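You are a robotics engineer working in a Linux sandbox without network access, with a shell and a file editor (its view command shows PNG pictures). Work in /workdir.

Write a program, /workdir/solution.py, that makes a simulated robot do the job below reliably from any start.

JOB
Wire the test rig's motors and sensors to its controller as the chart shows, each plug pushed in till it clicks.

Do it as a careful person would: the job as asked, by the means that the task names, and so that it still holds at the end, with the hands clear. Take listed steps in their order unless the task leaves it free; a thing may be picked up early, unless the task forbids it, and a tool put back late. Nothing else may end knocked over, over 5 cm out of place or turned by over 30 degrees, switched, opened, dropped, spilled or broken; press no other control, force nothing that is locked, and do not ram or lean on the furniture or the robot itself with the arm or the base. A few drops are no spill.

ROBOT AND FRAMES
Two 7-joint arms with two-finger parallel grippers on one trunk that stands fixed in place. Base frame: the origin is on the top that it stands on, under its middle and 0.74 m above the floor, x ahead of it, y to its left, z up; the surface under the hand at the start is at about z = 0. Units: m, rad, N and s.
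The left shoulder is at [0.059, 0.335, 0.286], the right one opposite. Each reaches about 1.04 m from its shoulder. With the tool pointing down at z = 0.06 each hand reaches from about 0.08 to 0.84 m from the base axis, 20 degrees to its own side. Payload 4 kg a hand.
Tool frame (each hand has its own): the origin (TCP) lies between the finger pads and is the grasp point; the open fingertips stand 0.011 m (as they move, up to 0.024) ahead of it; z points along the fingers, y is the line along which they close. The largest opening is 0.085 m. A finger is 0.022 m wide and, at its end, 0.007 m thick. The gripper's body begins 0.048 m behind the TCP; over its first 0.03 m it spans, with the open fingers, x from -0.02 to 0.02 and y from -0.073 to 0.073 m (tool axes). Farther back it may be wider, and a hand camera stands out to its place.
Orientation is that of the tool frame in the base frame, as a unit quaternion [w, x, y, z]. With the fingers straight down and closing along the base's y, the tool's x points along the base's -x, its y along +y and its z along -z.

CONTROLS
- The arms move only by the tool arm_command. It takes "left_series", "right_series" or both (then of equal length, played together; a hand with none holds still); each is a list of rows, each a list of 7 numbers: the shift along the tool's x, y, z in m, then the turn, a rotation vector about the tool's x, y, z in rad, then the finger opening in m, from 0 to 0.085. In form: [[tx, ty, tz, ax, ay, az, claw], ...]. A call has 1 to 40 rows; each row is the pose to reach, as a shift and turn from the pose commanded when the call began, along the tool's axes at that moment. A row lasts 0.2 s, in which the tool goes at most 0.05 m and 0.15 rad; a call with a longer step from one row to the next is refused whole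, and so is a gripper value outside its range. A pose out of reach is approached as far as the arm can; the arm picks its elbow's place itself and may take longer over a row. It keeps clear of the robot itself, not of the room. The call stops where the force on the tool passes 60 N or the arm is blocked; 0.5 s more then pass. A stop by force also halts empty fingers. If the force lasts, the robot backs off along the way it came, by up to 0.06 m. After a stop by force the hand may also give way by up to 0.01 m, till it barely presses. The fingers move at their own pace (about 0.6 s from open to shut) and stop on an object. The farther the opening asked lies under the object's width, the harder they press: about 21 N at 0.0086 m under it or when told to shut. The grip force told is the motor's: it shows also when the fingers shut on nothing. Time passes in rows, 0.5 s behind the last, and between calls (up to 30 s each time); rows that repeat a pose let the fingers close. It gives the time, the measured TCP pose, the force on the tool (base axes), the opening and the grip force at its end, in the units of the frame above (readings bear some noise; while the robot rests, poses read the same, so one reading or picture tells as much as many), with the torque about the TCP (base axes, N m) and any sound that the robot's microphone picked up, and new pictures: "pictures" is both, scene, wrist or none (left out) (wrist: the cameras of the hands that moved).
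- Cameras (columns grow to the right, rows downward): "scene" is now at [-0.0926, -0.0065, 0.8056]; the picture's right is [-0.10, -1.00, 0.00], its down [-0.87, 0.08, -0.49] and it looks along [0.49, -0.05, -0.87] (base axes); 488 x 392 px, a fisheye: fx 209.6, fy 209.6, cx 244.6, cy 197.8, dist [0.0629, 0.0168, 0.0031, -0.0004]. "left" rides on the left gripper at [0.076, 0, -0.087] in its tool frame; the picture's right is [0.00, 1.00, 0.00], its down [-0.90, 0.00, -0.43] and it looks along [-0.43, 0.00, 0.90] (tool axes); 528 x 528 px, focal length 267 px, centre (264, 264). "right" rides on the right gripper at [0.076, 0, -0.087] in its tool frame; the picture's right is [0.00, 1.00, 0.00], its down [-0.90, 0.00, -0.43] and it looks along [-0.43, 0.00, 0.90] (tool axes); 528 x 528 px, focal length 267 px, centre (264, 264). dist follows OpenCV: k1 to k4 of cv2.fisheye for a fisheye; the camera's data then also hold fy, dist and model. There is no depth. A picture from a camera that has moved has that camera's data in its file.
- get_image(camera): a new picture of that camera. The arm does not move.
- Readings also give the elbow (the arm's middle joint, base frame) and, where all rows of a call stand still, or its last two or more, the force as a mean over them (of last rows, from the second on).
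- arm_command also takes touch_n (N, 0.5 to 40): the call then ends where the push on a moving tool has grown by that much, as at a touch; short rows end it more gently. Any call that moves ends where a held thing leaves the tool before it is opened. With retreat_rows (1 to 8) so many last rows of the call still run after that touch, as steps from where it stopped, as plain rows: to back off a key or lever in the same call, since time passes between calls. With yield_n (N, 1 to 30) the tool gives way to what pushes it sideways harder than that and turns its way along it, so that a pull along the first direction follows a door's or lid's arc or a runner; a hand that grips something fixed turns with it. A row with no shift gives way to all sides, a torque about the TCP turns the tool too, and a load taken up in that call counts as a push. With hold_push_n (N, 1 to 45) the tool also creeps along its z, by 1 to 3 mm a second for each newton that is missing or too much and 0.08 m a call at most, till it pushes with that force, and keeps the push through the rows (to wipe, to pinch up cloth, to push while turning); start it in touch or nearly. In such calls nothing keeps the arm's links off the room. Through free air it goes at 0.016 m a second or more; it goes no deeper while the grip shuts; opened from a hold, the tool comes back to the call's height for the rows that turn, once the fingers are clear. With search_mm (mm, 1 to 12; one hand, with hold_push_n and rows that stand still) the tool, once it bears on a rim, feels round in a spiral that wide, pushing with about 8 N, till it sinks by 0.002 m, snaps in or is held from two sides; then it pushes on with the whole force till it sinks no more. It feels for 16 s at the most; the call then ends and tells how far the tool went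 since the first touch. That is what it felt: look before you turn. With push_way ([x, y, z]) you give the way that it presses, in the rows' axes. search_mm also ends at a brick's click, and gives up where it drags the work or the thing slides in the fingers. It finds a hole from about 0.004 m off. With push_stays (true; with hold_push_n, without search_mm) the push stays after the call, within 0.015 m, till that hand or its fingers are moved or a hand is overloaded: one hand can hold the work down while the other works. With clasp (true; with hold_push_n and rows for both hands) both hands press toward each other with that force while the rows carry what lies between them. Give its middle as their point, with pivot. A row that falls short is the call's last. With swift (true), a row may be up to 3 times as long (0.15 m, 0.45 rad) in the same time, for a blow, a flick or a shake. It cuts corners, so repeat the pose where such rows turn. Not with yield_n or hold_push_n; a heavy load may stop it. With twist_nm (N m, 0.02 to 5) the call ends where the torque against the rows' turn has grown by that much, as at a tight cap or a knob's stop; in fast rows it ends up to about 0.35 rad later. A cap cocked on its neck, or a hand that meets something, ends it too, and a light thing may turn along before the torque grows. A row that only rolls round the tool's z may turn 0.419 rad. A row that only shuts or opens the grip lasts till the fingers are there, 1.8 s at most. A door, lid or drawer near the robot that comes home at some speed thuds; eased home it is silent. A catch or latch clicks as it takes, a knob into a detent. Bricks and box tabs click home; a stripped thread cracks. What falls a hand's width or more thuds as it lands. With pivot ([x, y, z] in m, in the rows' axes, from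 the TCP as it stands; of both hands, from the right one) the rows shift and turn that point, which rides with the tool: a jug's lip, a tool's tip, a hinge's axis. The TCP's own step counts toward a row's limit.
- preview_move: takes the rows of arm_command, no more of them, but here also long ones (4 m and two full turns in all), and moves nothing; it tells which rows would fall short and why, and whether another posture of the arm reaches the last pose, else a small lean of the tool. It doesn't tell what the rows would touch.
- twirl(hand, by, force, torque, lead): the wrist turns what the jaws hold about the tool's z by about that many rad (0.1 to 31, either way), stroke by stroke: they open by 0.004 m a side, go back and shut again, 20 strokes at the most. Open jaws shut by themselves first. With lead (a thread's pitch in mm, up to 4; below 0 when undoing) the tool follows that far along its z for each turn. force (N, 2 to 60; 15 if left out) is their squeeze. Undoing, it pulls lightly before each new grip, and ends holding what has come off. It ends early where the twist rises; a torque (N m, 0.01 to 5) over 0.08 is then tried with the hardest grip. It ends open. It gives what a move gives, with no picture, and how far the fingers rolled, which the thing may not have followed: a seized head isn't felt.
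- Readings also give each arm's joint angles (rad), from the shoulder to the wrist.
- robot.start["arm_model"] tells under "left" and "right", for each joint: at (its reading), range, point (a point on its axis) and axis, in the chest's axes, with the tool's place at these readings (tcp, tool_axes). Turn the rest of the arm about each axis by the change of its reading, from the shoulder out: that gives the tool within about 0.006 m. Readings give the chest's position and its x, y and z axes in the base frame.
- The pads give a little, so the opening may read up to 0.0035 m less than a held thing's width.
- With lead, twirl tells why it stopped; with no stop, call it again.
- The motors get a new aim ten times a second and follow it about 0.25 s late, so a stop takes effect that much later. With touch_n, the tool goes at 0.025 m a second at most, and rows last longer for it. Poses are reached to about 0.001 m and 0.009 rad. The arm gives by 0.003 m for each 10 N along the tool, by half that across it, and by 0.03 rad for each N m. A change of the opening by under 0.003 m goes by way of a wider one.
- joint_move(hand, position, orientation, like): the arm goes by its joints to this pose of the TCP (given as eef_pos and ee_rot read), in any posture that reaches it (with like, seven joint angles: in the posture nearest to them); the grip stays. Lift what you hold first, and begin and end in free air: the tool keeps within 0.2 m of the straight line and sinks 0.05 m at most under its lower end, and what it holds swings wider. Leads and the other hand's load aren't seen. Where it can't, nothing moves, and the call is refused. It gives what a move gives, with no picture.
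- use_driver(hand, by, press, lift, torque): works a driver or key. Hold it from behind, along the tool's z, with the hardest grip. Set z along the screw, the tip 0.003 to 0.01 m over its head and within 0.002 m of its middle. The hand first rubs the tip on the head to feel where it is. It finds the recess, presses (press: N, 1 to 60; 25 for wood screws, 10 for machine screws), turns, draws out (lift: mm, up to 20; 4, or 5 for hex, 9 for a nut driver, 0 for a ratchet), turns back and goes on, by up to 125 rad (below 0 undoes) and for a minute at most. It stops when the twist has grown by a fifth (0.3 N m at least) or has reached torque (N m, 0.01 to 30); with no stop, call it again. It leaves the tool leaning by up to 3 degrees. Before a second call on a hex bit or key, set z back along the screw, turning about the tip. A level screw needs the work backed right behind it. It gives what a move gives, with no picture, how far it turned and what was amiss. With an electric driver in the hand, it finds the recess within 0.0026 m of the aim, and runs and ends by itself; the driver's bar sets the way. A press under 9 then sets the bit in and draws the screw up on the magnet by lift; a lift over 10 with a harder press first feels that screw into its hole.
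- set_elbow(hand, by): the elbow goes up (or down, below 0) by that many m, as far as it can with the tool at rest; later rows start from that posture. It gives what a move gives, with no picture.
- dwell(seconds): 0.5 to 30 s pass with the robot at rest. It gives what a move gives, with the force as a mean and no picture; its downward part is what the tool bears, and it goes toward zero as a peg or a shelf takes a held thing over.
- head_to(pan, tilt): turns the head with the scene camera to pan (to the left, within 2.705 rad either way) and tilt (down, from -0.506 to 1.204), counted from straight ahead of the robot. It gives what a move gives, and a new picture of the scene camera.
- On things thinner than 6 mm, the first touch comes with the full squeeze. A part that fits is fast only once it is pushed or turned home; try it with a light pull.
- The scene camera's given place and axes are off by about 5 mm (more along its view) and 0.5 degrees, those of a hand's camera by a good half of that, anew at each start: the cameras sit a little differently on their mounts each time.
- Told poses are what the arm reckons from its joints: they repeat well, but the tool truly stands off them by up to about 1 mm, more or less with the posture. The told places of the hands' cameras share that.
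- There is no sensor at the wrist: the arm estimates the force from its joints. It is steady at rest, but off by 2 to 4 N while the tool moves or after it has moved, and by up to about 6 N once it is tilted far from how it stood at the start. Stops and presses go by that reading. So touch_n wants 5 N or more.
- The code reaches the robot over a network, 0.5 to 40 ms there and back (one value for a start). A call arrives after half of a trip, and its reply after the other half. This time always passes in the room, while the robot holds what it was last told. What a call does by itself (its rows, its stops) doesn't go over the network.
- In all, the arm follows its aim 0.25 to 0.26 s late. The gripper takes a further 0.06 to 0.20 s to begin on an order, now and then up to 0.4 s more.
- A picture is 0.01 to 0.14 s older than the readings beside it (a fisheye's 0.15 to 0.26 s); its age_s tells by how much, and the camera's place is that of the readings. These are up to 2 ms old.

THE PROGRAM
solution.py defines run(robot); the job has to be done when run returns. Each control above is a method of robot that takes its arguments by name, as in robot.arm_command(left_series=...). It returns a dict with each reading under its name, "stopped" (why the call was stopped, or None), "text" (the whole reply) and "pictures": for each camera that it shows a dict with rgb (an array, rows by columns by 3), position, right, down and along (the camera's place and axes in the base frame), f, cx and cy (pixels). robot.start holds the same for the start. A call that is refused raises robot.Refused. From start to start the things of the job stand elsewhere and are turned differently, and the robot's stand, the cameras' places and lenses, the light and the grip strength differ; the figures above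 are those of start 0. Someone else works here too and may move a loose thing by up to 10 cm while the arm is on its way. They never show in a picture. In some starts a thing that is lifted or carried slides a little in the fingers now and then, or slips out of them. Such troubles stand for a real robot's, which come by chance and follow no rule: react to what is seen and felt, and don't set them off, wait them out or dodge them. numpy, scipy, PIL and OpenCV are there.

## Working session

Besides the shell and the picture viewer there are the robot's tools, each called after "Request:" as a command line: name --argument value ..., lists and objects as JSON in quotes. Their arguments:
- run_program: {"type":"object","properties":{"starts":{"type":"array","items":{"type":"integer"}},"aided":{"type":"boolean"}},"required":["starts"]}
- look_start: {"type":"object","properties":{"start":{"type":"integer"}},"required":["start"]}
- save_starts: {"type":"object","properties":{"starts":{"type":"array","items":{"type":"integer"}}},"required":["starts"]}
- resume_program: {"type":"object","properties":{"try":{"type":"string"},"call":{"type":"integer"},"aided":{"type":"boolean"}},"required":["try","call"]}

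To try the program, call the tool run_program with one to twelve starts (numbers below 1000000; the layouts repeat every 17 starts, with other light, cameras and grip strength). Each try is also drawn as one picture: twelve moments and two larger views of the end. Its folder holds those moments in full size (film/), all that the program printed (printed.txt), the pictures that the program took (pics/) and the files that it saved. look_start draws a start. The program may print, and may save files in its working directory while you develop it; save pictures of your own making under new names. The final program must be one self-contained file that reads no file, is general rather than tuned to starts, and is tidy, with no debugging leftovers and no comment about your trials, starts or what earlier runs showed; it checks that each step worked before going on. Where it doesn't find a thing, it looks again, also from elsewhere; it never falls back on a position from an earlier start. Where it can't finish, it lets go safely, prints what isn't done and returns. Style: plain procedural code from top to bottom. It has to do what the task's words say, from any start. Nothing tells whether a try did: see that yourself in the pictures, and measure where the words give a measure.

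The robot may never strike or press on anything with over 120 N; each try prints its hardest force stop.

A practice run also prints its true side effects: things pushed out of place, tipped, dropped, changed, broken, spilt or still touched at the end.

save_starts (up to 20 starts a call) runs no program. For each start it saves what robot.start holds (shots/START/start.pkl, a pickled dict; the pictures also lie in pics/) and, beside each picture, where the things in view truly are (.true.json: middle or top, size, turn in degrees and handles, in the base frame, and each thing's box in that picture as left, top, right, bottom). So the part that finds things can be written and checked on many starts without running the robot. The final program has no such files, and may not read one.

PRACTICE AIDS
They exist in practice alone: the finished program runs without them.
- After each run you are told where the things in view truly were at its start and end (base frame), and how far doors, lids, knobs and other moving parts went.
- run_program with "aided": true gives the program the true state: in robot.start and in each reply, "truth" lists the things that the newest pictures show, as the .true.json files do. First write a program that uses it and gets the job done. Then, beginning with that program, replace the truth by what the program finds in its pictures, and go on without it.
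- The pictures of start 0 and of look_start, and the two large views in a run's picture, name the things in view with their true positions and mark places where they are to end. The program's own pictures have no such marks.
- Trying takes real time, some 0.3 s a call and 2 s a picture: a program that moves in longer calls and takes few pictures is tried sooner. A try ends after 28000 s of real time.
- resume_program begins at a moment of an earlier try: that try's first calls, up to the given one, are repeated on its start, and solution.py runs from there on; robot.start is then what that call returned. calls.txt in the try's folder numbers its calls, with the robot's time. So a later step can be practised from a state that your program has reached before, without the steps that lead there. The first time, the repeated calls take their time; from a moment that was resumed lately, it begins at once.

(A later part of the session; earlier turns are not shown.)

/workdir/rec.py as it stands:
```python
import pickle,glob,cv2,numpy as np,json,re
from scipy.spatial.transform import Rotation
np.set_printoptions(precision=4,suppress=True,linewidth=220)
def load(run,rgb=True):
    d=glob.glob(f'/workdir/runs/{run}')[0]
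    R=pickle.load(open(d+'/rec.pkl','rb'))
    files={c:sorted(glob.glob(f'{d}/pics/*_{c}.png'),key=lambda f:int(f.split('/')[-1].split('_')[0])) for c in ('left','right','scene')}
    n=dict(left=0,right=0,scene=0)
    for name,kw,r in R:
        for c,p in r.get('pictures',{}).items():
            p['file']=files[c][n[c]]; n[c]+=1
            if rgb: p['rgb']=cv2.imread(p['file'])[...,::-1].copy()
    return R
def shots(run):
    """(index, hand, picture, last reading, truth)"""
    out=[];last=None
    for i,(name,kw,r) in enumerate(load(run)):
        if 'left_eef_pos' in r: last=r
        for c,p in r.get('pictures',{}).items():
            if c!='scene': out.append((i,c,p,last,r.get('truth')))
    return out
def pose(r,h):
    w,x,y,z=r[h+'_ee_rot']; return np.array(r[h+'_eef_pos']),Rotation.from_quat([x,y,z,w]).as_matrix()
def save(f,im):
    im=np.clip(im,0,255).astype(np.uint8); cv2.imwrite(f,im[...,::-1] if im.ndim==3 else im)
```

```bash
cd /workdir && ls && ls runs | tail -15 && wc -l main.py solution.py && cat build.sh
```

```text
build.sh
kin.py
lib0.py
main.py
pics
rec.py
runs
shots
solution.py
src
start0
tmp
vt.py
028_start160
028_start161
028_start163
029_start165
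029_start166
029_start170
029_start172
029_start173
029_start174
029_start177
029_start183
029_start187
029_start190
029_start207
029_start224
  1666 main.py
  1748 solution.py
  3414 total
#!/bin/bash
# main.py = final form (no log lines); solution.py = with logs + recording harness. "./build.sh final" installs main.py.
cd /workdir
cat src/a_motion.py src/b_camera.py src/c_rig.py src/d_leads.py src/e_plan.py src/f_skills.py > tmp/full.py
grep -v '^ *log(' tmp/full.py > main.py
python -c "import main"
if [ "$1" = final ]; then cp main.py solution.py; else
(cat tmp/full.py; echo "_WATCH=('find_mount','press_again')"; cat src/dev.py; [ -n "$1" ] && cat "$1") > solution.py
fi
python -c "import solution"
```

Request:
run_program --starts '[241,258,275,234,251,268,229,227,233,238,231,235]' --aided true

```text
start 241: the program ran to its end; ended at 660 s after 342 calls; force stops 0; side effects: none; picture: runs/030_start241/film.png
truly, at the start (base frame, m): black lead middle [0.166, 0.038, 0.003]; lead plug middle [0.202, 0.256, 0.007], turned -9.0 degrees; lead plug middle [0.129, -0.181, 0.007], turned 171.0 degrees; black lead middle [0.233, 0.103, 0.003]; lead plug middle [0.243, 0.324, 0.007], turned -3.0 degrees; lead plug middle [0.223, -0.119, 0.007], turned 177.0 degrees; black lead middle [0.269, 0.052, 0.003]; lead plug middle [0.277, 0.273, 0.007], turned -2.0 degrees; lead plug middle [0.261, -0.169, 0.007], turned 178.0 degrees; black lead middle [0.333, 0.166, 0.004]; lead plug middle [0.352, 0.386, 0.007], turned -5.0 degrees; lead plug middle [0.316, -0.054, 0.007], turned 175.0 degrees; black lead middle [0.333, 0.009, 0.004]; lead plug middle [0.344, 0.228, 0.007], turned -7.0 degrees; lead plug middle [0.32, -0.212, 0.007], turned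 175.0 degrees; wiring chart middle [0.623, 0.017, 0.133], turned -91.0 degrees
truly, at the end (base frame, m): black lead middle [0.26, 0.166, 0.018]; lead plug middle [0.362, 0.278, 0.036], turned -89.0 degrees; lead plug middle [0.365, 0.046, 0.036], turned -90.0 degrees; black lead middle [0.271, -0.124, 0.02]; lead plug middle [0.366, 0.013, 0.036], turned -89.0 degrees; lead plug middle [0.369, -0.252, 0.036], turned -89.0 degrees; black lead middle [0.256, -0.08, 0.015]; lead plug middle [0.366, -0.02, 0.036], turned -89.0 degrees; lead plug middle [0.367, -0.122, 0.036], turned -89.0 degrees; black lead middle [0.265, 0.106, 0.014]; lead plug middle [0.364, 0.198, 0.036], turned -89.0 degrees; lead plug middle [0.365, 0.079, 0.036], turned -89.0 degrees; black lead middle [0.298, -0.056, 0.018]; lead plug middle [0.366, -0.052, 0.036], turned -90.0 degrees; lead plug middle [0.366, -0.186, 0.036], turned -93.0 degrees

start 258: the program ran to its end; ended at 560 s after 296 calls; force stops 0; side effects: none; picture: runs/030_start258/film.png
truly, at the start (base frame, m): black lead middle [0.166, 0.038, 0.003]; lead plug middle [0.202, 0.256, 0.007], turned -9.0 degrees; lead plug middle [0.13, -0.181, 0.007], turned 171.0 degrees; black lead middle [0.233, 0.103, 0.003]; lead plug middle [0.223, -0.119, 0.007], turned 177.0 degrees; black lead middle [0.269, 0.052, 0.003]; lead plug middle [0.277, 0.273, 0.007], turned -2.0 degrees; lead plug middle [0.261, -0.169, 0.007], turned 178.0 degrees; black lead middle [0.333, 0.166, 0.004]; lead plug middle [0.352, 0.386, 0.007], turned -5.0 degrees; lead plug middle [0.316, -0.054, 0.007], turned 175.0 degrees; black lead middle [0.333, 0.009, 0.004]; lead plug middle [0.344, 0.228, 0.007],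 turned -7.0 degrees; lead plug middle [0.32, -0.212, 0.007], turned 175.0 degrees; test rig middle [0.436, 0.014, 0.043], turned -89.0 degrees; wiring chart middle [0.623, 0.017, 0.133], turned -91.0 degrees
truly, at the end (base frame, m): black lead middle [0.271, 0.139, 0.019]; lead plug middle [0.362, 0.279, 0.036], turned -89.0 degrees; lead plug middle [0.365, 0.046, 0.036], turned -89.0 degrees; black lead middle [0.26, -0.097, 0.017]; lead plug middle [0.366, -0.019, 0.036], turned -89.0 degrees; lead plug middle [0.367, -0.122, 0.036], turned -89.0 degrees; black lead middle [0.268, 0.095, 0.016]; lead plug middle [0.362, 0.199, 0.036], turned -89.0 degrees; lead plug middle [0.365, 0.08, 0.036], turned -89.0 degrees; black lead middle [0.282, -0.099, 0.018]; lead plug middle [0.366, 0.014, 0.036], turned -89.0 degrees; lead plug middle [0.369, -0.252, 0.036], turned -90.0 degrees; black lead middle [0.275, -0.143, 0.017]; lead plug middle [0.366, -0.052, 0.036], turned -89.0 degrees; lead plug middle [0.368, -0.187, 0.036], turned -89.0 degrees

start 275: the program ran to its end; ended at 643 s after 326 calls; force stops 0; side effects: none; picture: runs/030_start275/film.png
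truly, at the start (base frame, m): black lead middle [0.166, 0.038, 0.003]; lead plug middle [0.202, 0.256, 0.007], turned -9.0 degrees; lead plug middle [0.129, -0.181, 0.007], turned 171.0 degrees; black lead middle [0.233, 0.103, 0.003]; lead plug middle [0.243, 0.324, 0.007], turned -3.0 degrees; lead plug middle [0.223, -0.119, 0.007], turned 177.0 degrees; black lead middle [0.269, 0.052, 0.003]; lead plug middle [0.277, 0.273, 0.007], turned -2.0 degrees; lead plug middle [0.261, -0.169, 0.007], turned 178.0 degrees; black lead middle [0.333, 0.166, 0.004]; lead plug middle [0.352, 0.386, 0.007], turned -5.0 degrees; lead plug middle [0.316, -0.054, 0.007], turned 175.0 degrees; black lead middle [0.333, 0.009, 0.004]; lead plug middle [0.344, 0.228, 0.007], turned -7.0 degrees; lead plug middle [0.32, -0.212, 0.007], turned 175.0 degrees; test rig middle [0.436, 0.014, 0.043], turned -89.0 degrees
truly, at the end (base frame, m): black lead middle [0.275, 0.091, 0.021]; lead plug middle [0.363, 0.198, 0.036], turned -88.0 degrees; lead plug middle [0.365, 0.079, 0.036], turned -89.0 degrees; black lead middle [0.275, -0.113, 0.019]; lead plug middle [0.366, 0.013, 0.036], turned -89.0 degrees; lead plug middle [0.368, -0.252, 0.036], turned -90.0 degrees; black lead middle [0.281, 0.124, 0.022]; lead plug middle [0.362, 0.278, 0.036], turned -87.0 degrees; lead plug middle [0.365, 0.046, 0.036], turned -89.0 degrees; black lead middle [0.28, -0.02, 0.016]; lead plug middle [0.366, -0.019, 0.036], turned -90.0 degrees; lead plug middle [0.367, -0.122, 0.036], turned -89.0 degrees; black lead middle [0.282, -0.125, 0.019]; lead plug middle [0.366, -0.053, 0.036], turned -89.0 degrees; lead plug middle [0.368, -0.187, 0.036], turned -89.0 degrees

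start 234: the program ran to its end; ended at 598 s after 308 calls; force stops 0; side effects: none; picture: runs/030_start234/film.png
truly, at the start (base frame, m): black lead middle [0.208, -0.038, 0.003]; lead plug middle [0.215, 0.181, 0.007], turned -4.0 degrees; lead plug middle [0.216, -0.258, 0.007], turned -176.0 degrees; black lead middle [0.191, 0.065, 0.005]; lead plug middle [0.156, 0.283, 0.007], turned 9.0 degrees; lead plug middle [0.238, -0.149, 0.007], turned -157.0 degrees; black lead middle [0.285, 0.091, 0.003]; lead plug middle [0.271, 0.311, 0.007], turned 9.0 degrees; lead plug middle [0.291, -0.13, 0.007], turned -177.0 degrees; black lead middle [0.259, 0.001, 0.003]; lead plug middle [0.245, 0.222, 0.007], turned 10.0 degrees; lead plug middle [0.252, -0.22, 0.007], turned 177.0 degrees; black lead middle [0.337, -0.008, 0.003]; lead plug middle [0.325, 0.213, 0.007], turned 3.0 degrees; lead plug middle [0.35, -0.229, 0.007], turned -177.0 degrees; test rig middle [0.455, 0.023, 0.043], turned -89.0 degrees
truly, at the end (base frame, m): black lead middle [0.324, 0.12, 0.027]; lead plug middle [0.381, 0.286, 0.036], turned -86.0 degrees; lead plug middle [0.384, 0.055, 0.036], turned -90.0 degrees; black lead middle [0.311, -0.083, 0.024]; lead plug middle [0.385, 0.022, 0.036], turned -89.0 degrees; lead plug middle [0.388, -0.242, 0.036], turned -93.0 degrees; black lead middle [0.284, 0.106, 0.013]; lead plug middle [0.381, 0.206, 0.036], turned -87.0 degrees; lead plug middle [0.384, 0.088, 0.036], turned -89.0 degrees; black lead middle [0.274, -0.052, 0.015]; lead plug middle [0.386, -0.011, 0.036], turned -88.0 degrees; lead plug middle [0.387, -0.113, 0.036], turned -89.0 degrees; black lead middle [0.309, -0.057, 0.018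]; lead plug middle [0.386, -0.043, 0.036], turned -90.0 degrees; lead plug middle [0.388, -0.178, 0.036], turned -90.0 degrees

start 251: the program ran to its end; ended at 948 s after 518 calls; force stops 1, the hardest at 60 N; side effects: none; picture: runs/030_start251/film.png
truly, at the start (base frame, m): black lead middle [0.208, -0.038, 0.003]; lead plug middle [0.215, 0.181, 0.007], turned -4.0 degrees; lead plug middle [0.216, -0.258, 0.007], turned -176.0 degrees; black lead middle [0.19, 0.065, 0.005]; lead plug middle [0.156, 0.283, 0.007], turned 9.0 degrees; lead plug middle [0.238, -0.149, 0.007], turned -157.0 degrees; black lead middle [0.285, 0.092, 0.003]; lead plug middle [0.271, 0.311, 0.007], turned 9.0 degrees; lead plug middle [0.291, -0.13, 0.007], turned -177.0 degrees; black lead middle [0.259, 0.002, 0.003]; lead plug middle [0.245, 0.222, 0.007], turned 10.0 degrees; lead plug middle [0.252, -0.22, 0.007], turned 177.0 degrees; black lead middle [0.337, -0.008, 0.003]; lead plug middle [0.325, 0.213, 0.007], turned 3.0 degrees; lead plug middle [0.35, -0.229, 0.007], turned -177.0 degrees; test rig middle [0.455, 0.024, 0.043], turned -89.0 degrees
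truly, at the end (base frame, m): black lead middle [0.341, 0.119, 0.039]; lead plug middle [0.381, 0.287, 0.036], turned -89.0 degrees; lead plug middle [0.385, 0.056, 0.036], turned -91.0 degrees; black lead middle [0.296, -0.106, 0.024]; lead plug middle [0.385, 0.023, 0.036], turned 88.0 degrees; lead plug middle [0.39, -0.242, 0.036], turned 90.0 degrees; black lead middle [0.282, 0.112, 0.014]; lead plug middle [0.382, 0.207, 0.036], turned -88.0 degrees; lead plug middle [0.384, 0.087, 0.036], turned -87.0 degrees; black lead middle [0.273, -0.053, 0.017]; lead plug middle [0.386, -0.011, 0.036], turned -89.0 degrees; lead plug middle [0.388, -0.113, 0.036], turned -89.0 degrees; black lead middle [0.308, -0.058, 0.018]; lead plug middle [0.387, -0.043, 0.036], turned -90.0 degrees; lead plug middle [0.389, -0.178, 0.036], turned -90.0 degrees

start 268: the program ran to its end; ended at 836 s after 443 calls; force stops 0; side effects: none; picture: runs/030_start268/film.png
truly, at the start (base frame, m): black lead middle [0.208, -0.038, 0.003]; lead plug middle [0.215, 0.181, 0.007], turned -4.0 degrees; black lead middle [0.19, 0.065, 0.005]; lead plug middle [0.156, 0.283, 0.007], turned 9.0 degrees; lead plug middle [0.238, -0.149, 0.007], turned -157.0 degrees; black lead middle [0.285, 0.092, 0.003]; lead plug middle [0.271, 0.311, 0.007], turned 9.0 degrees; lead plug middle [0.291, -0.13, 0.007], turned -177.0 degrees; black lead middle [0.259, 0.002, 0.003]; lead plug middle [0.245, 0.222, 0.007], turned 10.0 degrees; lead plug middle [0.252, -0.22, 0.007], turned 177.0 degrees; black lead middle [0.337, -0.008, 0.003]; lead plug middle [0.325, 0.213, 0.007], turned 3.0 degrees; lead plug middle [0.35, -0.229, 0.007], turned -177.0 degrees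; test rig middle [0.455, 0.024, 0.043], turned -89.0 degrees; wiring chart middle [0.629, 0.06, 0.133], turned -89.0 degrees
truly, at the end (base frame, m): black lead middle [0.288, 0.144, 0.019]; lead plug middle [0.381, 0.287, 0.036], turned -87.0 degrees; lead plug middle [0.384, 0.056, 0.036], turned -91.0 degrees; black lead middle [0.291, -0.116, 0.02]; lead plug middle [0.384, 0.022, 0.036], turned 91.0 degrees; lead plug middle [0.389, -0.243, 0.036], turned 91.0 degrees; black lead middle [0.282, 0.113, 0.014]; lead plug middle [0.382, 0.207, 0.036], turned -89.0 degrees; lead plug middle [0.384, 0.088, 0.036], turned -87.0 degrees; black lead middle [0.272, -0.053, 0.017]; lead plug middle [0.385, -0.011, 0.036], turned -88.0 degrees; lead plug middle [0.386, -0.113, 0.036], turned -89.0 degrees; black lead middle [0.307, -0.057, 0.019]; lead plug middle [0.386, -0.043, 0.036], turned -90.0 degrees; lead plug middle [0.387, -0.177, 0.036], turned -91.0 degrees

start 229: the program ran to its end; ended at 799 s after 408 calls; force stops 0; side effects: none; picture: runs/030_start229/film.png
truly, at the start (base frame, m): black lead middle [0.204, -0.099, 0.003]; lead plug middle [0.196, 0.122, 0.007], turned 2.0 degrees; lead plug middle [0.211, -0.321, 0.007], turned -178.0 degrees; black lead middle [0.234, 0.007, 0.003]; lead plug middle [0.24, 0.228, 0.007], turned -2.0 degrees; lead plug middle [0.228, -0.215, 0.007], turned 178.0 degrees; black lead middle [0.26, -0.111, 0.003]; lead plug middle [0.269, 0.11, 0.007], turned -2.0 degrees; lead plug middle [0.251, -0.333, 0.007], turned 178.0 degrees; black lead middle [0.308, -0.101, 0.003]; lead plug middle [0.304, 0.121, 0.007], turned 1.0 degrees; lead plug middle [0.312, -0.322, 0.007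], turned -179.0 degrees; black lead middle [0.335, -0.026, 0.003]; lead plug middle [0.323, 0.195, 0.007], turned 3.0 degrees; lead plug middle [0.347, -0.247, 0.007], turned -177.0 degrees; wiring chart middle [0.621, -0.085, 0.133], turned -95.0 degrees
truly, at the end (base frame, m): black lead middle [0.298, -0.122, 0.025]; lead plug middle [0.367, -0.115, 0.036], turned -93.0 degrees; lead plug middle [0.365, -0.249, 0.036], turned -91.0 degrees; black lead middle [0.273, -0.117, 0.018]; lead plug middle [0.368, -0.082, 0.036], turned -91.0 degrees; lead plug middle [0.366, -0.184, 0.036], turned -91.0 degrees; black lead middle [0.279, -0.158, 0.015]; lead plug middle [0.368, -0.049, 0.036], turned -91.0 degrees; lead plug middle [0.363, -0.313, 0.036], turned -93.0 degrees; black lead middle [0.283, 0.069, 0.019]; lead plug middle [0.371, 0.215, 0.036], turned -89.0 degrees; lead plug middle [0.369, -0.016, 0.036], turned -90.0 degrees; black lead middle [0.276, 0.035, 0.019]; lead plug middle [0.371, 0.136, 0.036], turned -91.0 degrees; lead plug middle [0.368, 0.017, 0.036], turned -90.0 degrees

start 227: the program ran to its end; ended at 518 s after 285 calls; force stops 0; side effects: none; picture: runs/030_start227/film.png
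truly, at the start (base frame, m): black lead middle [0.212, -0.131, 0.003]; lead plug middle [0.174, 0.087, 0.007], turned 10.0 degrees; lead plug middle [0.25, -0.349, 0.007], turned -170.0 degrees; black lead middle [0.222, 0.063, 0.003]; lead plug middle [0.2, 0.283, 0.007], turned 6.0 degrees; lead plug middle [0.244, -0.158, 0.007], turned -174.0 degrees; black lead middle [0.263, -0.005, 0.003]; lead plug middle [0.254, 0.216, 0.007], turned 2.0 degrees; lead plug middle [0.272, -0.227, 0.007], turned -178.0 degrees; black lead middle [0.312, 0.014, 0.004]; lead plug middle [0.307, 0.235, 0.007], turned 0.0 degrees; lead plug middle [0.338, -0.206, 0.007], turned -167.0 degrees; black lead middle [0.322, -0.074, 0.003]; lead plug middle [0.342, 0.147, 0.007], turned -5.0 degrees; lead plug middle [0.302, -0.294, 0.007], turned 175.0 degrees; test rig middle [0.447, -0.011, 0.043], turned -91.0 degrees
truly, at the end (base frame, m): black lead middle [0.278, -0.139, 0.023]; lead plug middle [0.377, -0.01, 0.036], turned -90.0 degrees; lead plug middle [0.375, -0.275, 0.036], turned -91.0 degrees; black lead middle [0.276, 0.139, 0.016]; lead plug middle [0.379, 0.255, 0.036], turned -90.0 degrees; lead plug middle [0.377, 0.023, 0.036], turned -91.0 degrees; black lead middle [0.262, -0.086, 0.017]; lead plug middle [0.376, -0.043, 0.036], turned -89.0 degrees; lead plug middle [0.375, -0.145, 0.036], turned -90.0 degrees; black lead middle [0.263, 0.114, 0.017]; lead plug middle [0.378, 0.175, 0.036], turned -90.0 degrees; lead plug middle [0.377, 0.056, 0.036], turned -90.0 degrees; black lead middle [0.281, -0.118, 0.016]; lead plug middle [0.376, -0.076, 0.036], turned -91.0 degrees; lead plug middle [0.375, -0.21, 0.036], turned -90.0 degrees

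start 233: the program ran to its end; ended at 647 s after 340 calls; force stops 0; side effects: none; picture: runs/030_start233/film.png
truly, at the start (base frame, m): black lead middle [0.169, 0.128, 0.003]; lead plug middle [0.2, 0.347, 0.007], turned -8.0 degrees; lead plug middle [0.137, -0.092, 0.007], turned 172.0 degrees; black lead middle [0.236, 0.218, 0.003]; lead plug middle [0.227, 0.439, 0.007], turned 2.0 degrees; lead plug middle [0.246, -0.004, 0.007], turned -177.0 degrees; black lead middle [0.246, 0.033, 0.003]; lead plug middle [0.273, 0.253, 0.007], turned -7.0 degrees; lead plug middle [0.219, -0.187, 0.007], turned 173.0 degrees; black lead middle [0.284, 0.054, 0.003]; lead plug middle [0.312, 0.274, 0.007], turned -7.0 degrees; lead plug middle [0.256, -0.166, 0.007], turned 173.0 degrees; black lead middle [0.377, -0.02, 0.003]; lead plug middle [0.34, 0.198, 0.007], turned 10.0 degrees; lead plug middle [0.414, -0.239, 0.007], turned -170.0 degrees; test rig middle [0.448, 0.132, 0.043], turned -87.0 degrees
truly, at the end (base frame, m): black lead middle [0.268, 0.275, 0.018]; lead plug middle [0.366, 0.394, 0.036], turned -87.0 degrees; lead plug middle [0.376, 0.162, 0.036], turned -88.0 degrees; black lead middle [0.287, -0.009, 0.021]; lead plug middle [0.378, 0.129, 0.036], turned -87.0 degrees; lead plug middle [0.389, -0.136, 0.036], turned -88.0 degrees; black lead middle [0.271, 0.054, 0.014]; lead plug middle [0.379, 0.096, 0.036], turned -87.0 degrees; lead plug middle [0.384, -0.006, 0.036], turned -87.0 degrees; black lead middle [0.282, 0.205, 0.016]; lead plug middle [0.369, 0.314, 0.036], turned -87.0 degrees; lead plug middle [0.375, 0.195, 0.036], turned -87.0 degrees; black lead middle [0.308, 0.045, 0.017];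 lead plug middle [0.381, 0.063, 0.036], turned -88.0 degrees; lead plug middle [0.386, -0.071, 0.036], turned -88.0 degrees

start 238: the program ran to its end; ended at 575 s after 287 calls; force stops 0; side effects: none; picture: runs/030_start238/film.png
truly, at the start (base frame, m): black lead middle [0.16, -0.123, 0.003]; lead plug middle [0.088, 0.084, 0.007], turned 16.0 degrees; black lead middle [0.15, 0.028, 0.004]; lead plug middle [0.184, 0.243, 0.007], turned 2.0 degrees; lead plug middle [0.102, -0.185, 0.007], turned 178.0 degrees; black lead middle [0.217, 0.031, 0.003]; lead plug middle [0.22, 0.253, 0.007], turned -1.0 degrees; black lead middle [0.242, -0.035, 0.003]; lead plug middle [0.244, 0.187, 0.007], turned -1.0 degrees; lead plug middle [0.24, -0.256, 0.007], turned 179.0 degrees; black lead middle [0.286, -0.038, 0.003]; lead plug middle [0.281, 0.184, 0.007], turned 1.0 degrees; lead plug middle [0.291, -0.259, 0.007], turned -179.0 degrees; wiring chart middle [0.582, -0.005, 0.133], turned -88.0 degrees; test rig middle [0.401, -0.029, 0.043], turned -92.0 degrees
truly, at the end (base frame, m): black lead middle [0.214, -0.102, 0.017]; lead plug middle [0.33, -0.06, 0.036], turned -91.0 degrees; lead plug middle [0.327, -0.162, 0.036], turned -92.0 degrees; black lead middle [0.23, -0.157, 0.021]; lead plug middle [0.331, -0.027, 0.036], turned -92.0 degrees; lead plug middle [0.322, -0.292, 0.036], turned -93.0 degrees; black lead middle [0.243, 0.099, 0.014]; lead plug middle [0.338, 0.237, 0.036], turned -89.0 degrees; lead plug middle [0.33, 0.006, 0.036], turned -93.0 degrees; black lead middle [0.244, -0.106, 0.017]; lead plug middle [0.329, -0.093, 0.036], turned -92.0 degrees; lead plug middle [0.324, -0.227, 0.036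], turned -93.0 degrees; black lead middle [0.26, 0.062, 0.018]; lead plug middle [0.336, 0.158, 0.036], turned -92.0 degrees; lead plug middle [0.333, 0.039, 0.036], turned -92.0 degrees

start 231: the program ran to its end; ended at 622 s after 322 calls; force stops 0; side effects: none; picture: runs/030_start231/film.png
truly, at the start (base frame, m): black lead middle [0.127, -0.02, 0.003]; lead plug middle [0.137, 0.201, 0.007], turned -3.0 degrees; lead plug middle [0.117, -0.242, 0.007], turned 177.0 degrees; black lead middle [0.231, 0.022, 0.003]; lead plug middle [0.266, 0.24, 0.007], turned -8.0 degrees; black lead middle [0.297, -0.183, 0.004]; lead plug middle [0.329, 0.035, 0.007], turned -7.0 degrees; lead plug middle [0.277, -0.402, 0.007], turned -178.0 degrees; black lead middle [0.229, -0.096, 0.003]; lead plug middle [0.268, 0.122, 0.007], turned -10.0 degrees; black lead middle [0.296, -0.077, 0.003]; lead plug middle [0.296, 0.143, 0.007], turned -8.0 degrees; lead plug middle [0.298, -0.298, 0.007], turned 173.0 degrees; wiring chart middle [0.59, -0.074, 0.133], turned -91.0 degrees; test rig middle [0.41, -0.094, 0.043], turned -89.0 degrees
truly, at the end (base frame, m): black lead middle [0.227, -0.179, 0.018]; lead plug middle [0.341, -0.129, 0.036], turned -88.0 degrees; lead plug middle [0.343, -0.231, 0.036], turned -89.0 degrees; black lead middle [0.254, 0.021, 0.015]; lead plug middle [0.334, 0.169, 0.036], turned -87.0 degrees; lead plug middle [0.34, -0.063, 0.036], turned -90.0 degrees; black lead middle [0.267, -0.178, 0.021]; lead plug middle [0.342, -0.162, 0.036], turned -89.0 degrees; lead plug middle [0.345, -0.296, 0.036], turned -89.0 degrees; black lead middle [0.258, -0.211, 0.014]; lead plug middle [0.34, -0.096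, 0.036], turned -89.0 degrees; lead plug middle [0.346, -0.361, 0.036], turned -89.0 degrees; black lead middle [0.246, -0.005, 0.017]; lead plug middle [0.336, 0.089, 0.036], turned -88.0 degrees; lead plug middle [0.338, -0.03, 0.036], turned -89.0 degrees

start 235: the program did not end by itself; ended at 666 s after 342 calls; force stops 0; side effects: the physics blew up; rig2 lead is still touched; rig3 lead is still touched; rig5 lead is still touched; pressed on the robot itself with the arm or base; pressed on arm leaflet with the arm or base; picture: runs/030_start235/film.png
truly, at the start (base frame, m): black lead middle [0.155, -0.022, 0.003]; lead plug middle [0.129, 0.198, 0.007], turned 7.0 degrees; lead plug middle [0.18, -0.242, 0.007], turned -173.0 degrees; black lead middle [0.243, 0.04, 0.003]; lead plug middle [0.248, 0.261, 0.007], turned -1.0 degrees; lead plug middle [0.238, -0.182, 0.007], turned 179.0 degrees; black lead middle [0.318, -0.141, 0.004]; lead plug middle [0.372, 0.073, 0.007], turned -21.0 degrees; lead plug middle [0.291, -0.36, 0.007], turned 175.0 degrees; black lead middle [0.315, -0.168, 0.003]; lead plug middle [0.31, 0.044, 0.007], turned -18.0 degrees; lead plug middle [0.346, -0.383, 0.007], turned -179.0 degrees; black lead middle [0.347, -0.033, 0.003]; lead plug middle [0.364, 0.186, 0.007], turned -12.0 degrees; lead plug middle [0.325, -0.252, 0.007], turned 169.0 degrees; test rig middle [0.464, 0.003, 0.043], turned -90.0 degrees
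```

```bash
cd /workdir && python3 tmp/verify.py 030; python3 tmp/lg.py 030_start235 | tail -60; tail -15 runs/030_start235/calls.txt | cut -c1-300; cat runs/030_start235/printed.txt | tail
```

```text
030_start227 OK  depth -70.5 res -0.5..0.5
030_start229 OK  depth -71.1 res -0.9..0.7
030_start231 OK  depth -70.8 res -0.6..0.6
030_start233 OK  depth -70.5 res -0.5..0.5
030_start234 OK  depth -71.3 res -1.0..0.7
328 641.7 s arm_command
329 647.0 s arm_command
330 647.7 s arm_command
331 649.6 s arm_command
332 649.6 s get_image
333 655.6 s arm_command
334 655.6 s preview_move
335 659.7 s arm_command
336 659.7 s get_image
337 661.6 s arm_command
338 662.9 s arm_command
339 664.0 s arm_command
340 664.0 s get_image
341 664.1 s preview_move
342 665.6 s arm_commandTraceback (most recent call last):
  File "/workdir/tmp/verify.py", line 8, in <module>
    run=os.path.basename(d); R=load(run,False)
                               ~~~~^^^^^^^^^^^
  File "/workdir/rec.py", line 6, in load
    R=pickle.load(open(d+'/rec.pkl','rb'))
                  ~~~~^^^^^^^^^^^^^^^^^^^
FileNotFoundError: [Errno 2] No such file or directory: '/workdir/runs/030_start235/rec.pkl'
Traceback (most recent call last):
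  File "/workdir/tmp/lg.py", line 10, in <module>
    for l in open(f'/workdir/runs/{run}/log.txt'):
             ~~~~^^^^^^^^^^^^^^^^^^^^^^^^^^^^^^^^
FileNotFoundError: [Errno 2] No such file or directory: '/workdir/runs/030_start235/log.txt'
```

View /workdir/runs/030_start235/film.png

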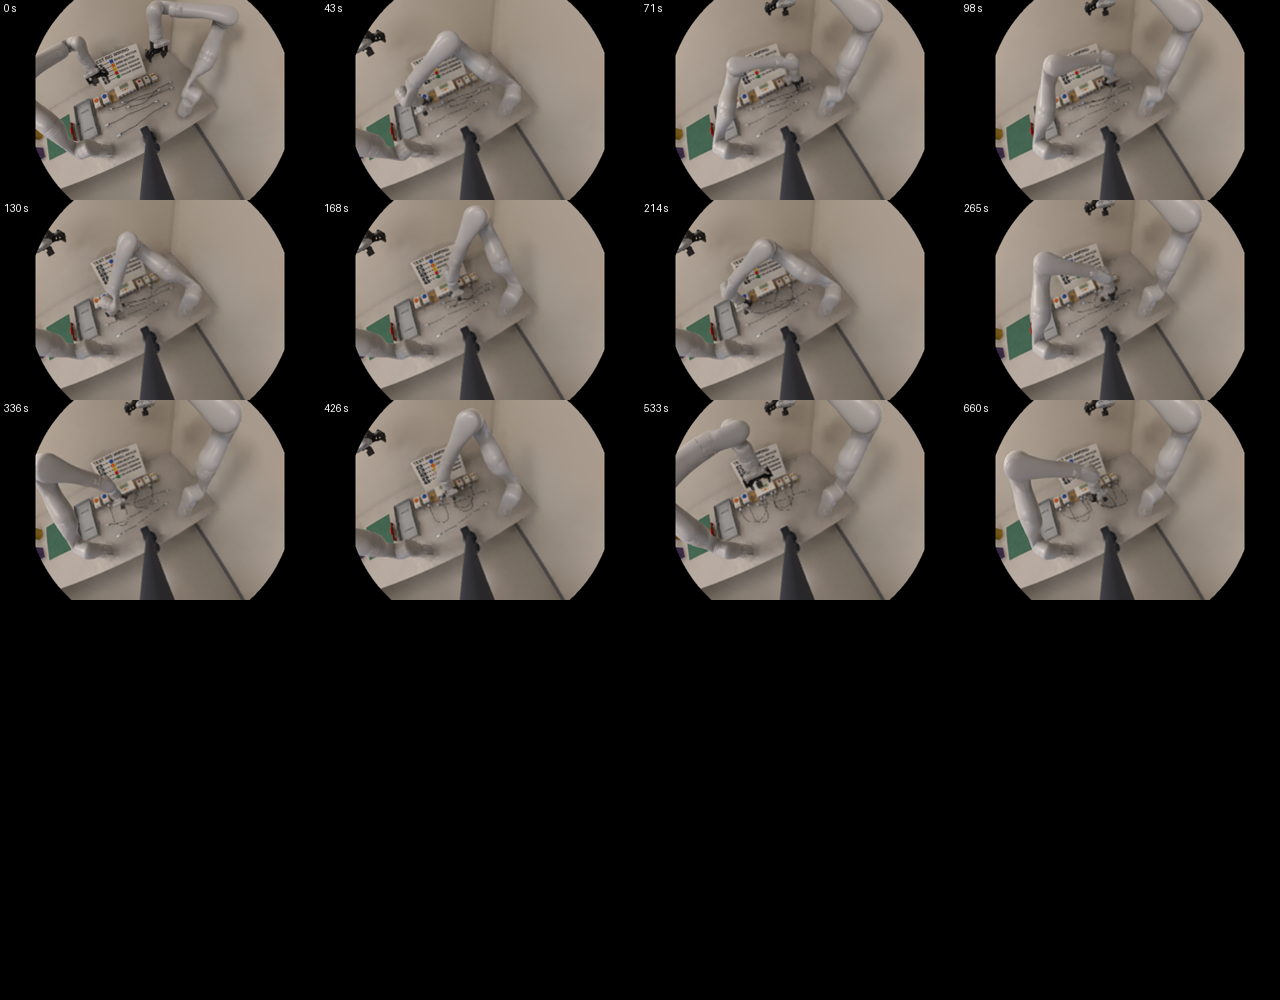

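```bash
cd /workdir && ls runs/030_start235 && ls runs/030_start235/pics | tail -12 && ls runs/030_start235/film; sed -i 's/R=load(run,False)/R=load(run,False) if os.path.exists(d+"\/rec.pkl") else None\n    if R is None: print(run,"no record"); continue/' tmp/verify.py; python3 tmp/verify.py 030; cat tmp/pics.py
```

```text
calls.txt
film
film.png
pics
printed.txt
solution.py
353_right.json
353_right.png
356_right.json
356_right.png
359_right.json
359_right.png
375_right.json
375_right.png
380_left.json
380_left.png
384_left.json
384_left.png
00_0s.png
01_43s.png
02_71s.png
03_98s.png
04_130s.png
05_168s.png
06_214s.png
07_265s.png
08_336s.png
09_426s.png
10_533s.png
11_660s.png
030_start227 OK  depth -70.5 res -0.5..0.5
030_start229 OK  depth -71.1 res -0.9..0.7
030_start231 OK  depth -70.8 res -0.6..0.6
030_start233 OK  depth -70.5 res -0.5..0.5
030_start234 OK  depth -71.3 res -1.0..0.7
030_start235 no record
030_start238 OK  depth -71.5 res -1.4..0.6
030_start241 OK  depth -70.7 res -1.5..0.8
030_start251 OK  depth -70.6 res -0.4..0.4
030_start258 OK  depth -70.7 res -0.9..0.6
030_start268 OK  depth -70.5 res -0.6..0.7
030_start275 OK  depth -70.7 res -0.5..0.6
# pics.py RUN scale cols i[:x0,y0,x1,y1] ... : pictures by record index (upright)
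import sys; sys.path.insert(0,'/workdir')
from rec import *
run=sys.argv[1]; sc=float(sys.argv[2]); cols=int(sys.argv[3]); R=load(run,False); ims=[]
have=[i for i,(n,kw,r) in enumerate(R) if any(c!='scene' for c in r.get('pictures',{}))]
for a in sys.argv[4:]:
    i,*box=a.split(':'); i=min(have,key=lambda j:abs(j-int(i)))
    p=[p for c,p in R[i][2]['pictures'].items() if c!='scene'][0]
    im=cv2.imread(p['file'])[::-1,::-1]
    if box: x0,y0,x1,y1=map(int,box[0].split(',')); im=im[y0:y1,x0:x1]
    im=cv2.resize(np.ascontiguousarray(im),None,fx=sc,fy=sc,interpolation=cv2.INTER_CUBIC)
    im=(255*(im/255.)**0.8).astype(np.uint8)
    cv2.putText(im,'#%d'%i,(3,14),0,0.5,(0,0,255),1); ims.append(im)
H=max(i.shape[0] for i in ims); W=max(i.shape[1] for i in ims)
ims=[cv2.copyMakeBorder(i,0,H-i.shape[0],0,W-i.shape[1],0) for i in ims]
while len(ims)%cols: ims.append(ims[0]*0)
cv2.imwrite('/workdir/tmp/g.png',np.vstack([np.hstack(ims[i:i+cols]) for i in range(0,len(ims),cols)]))
```

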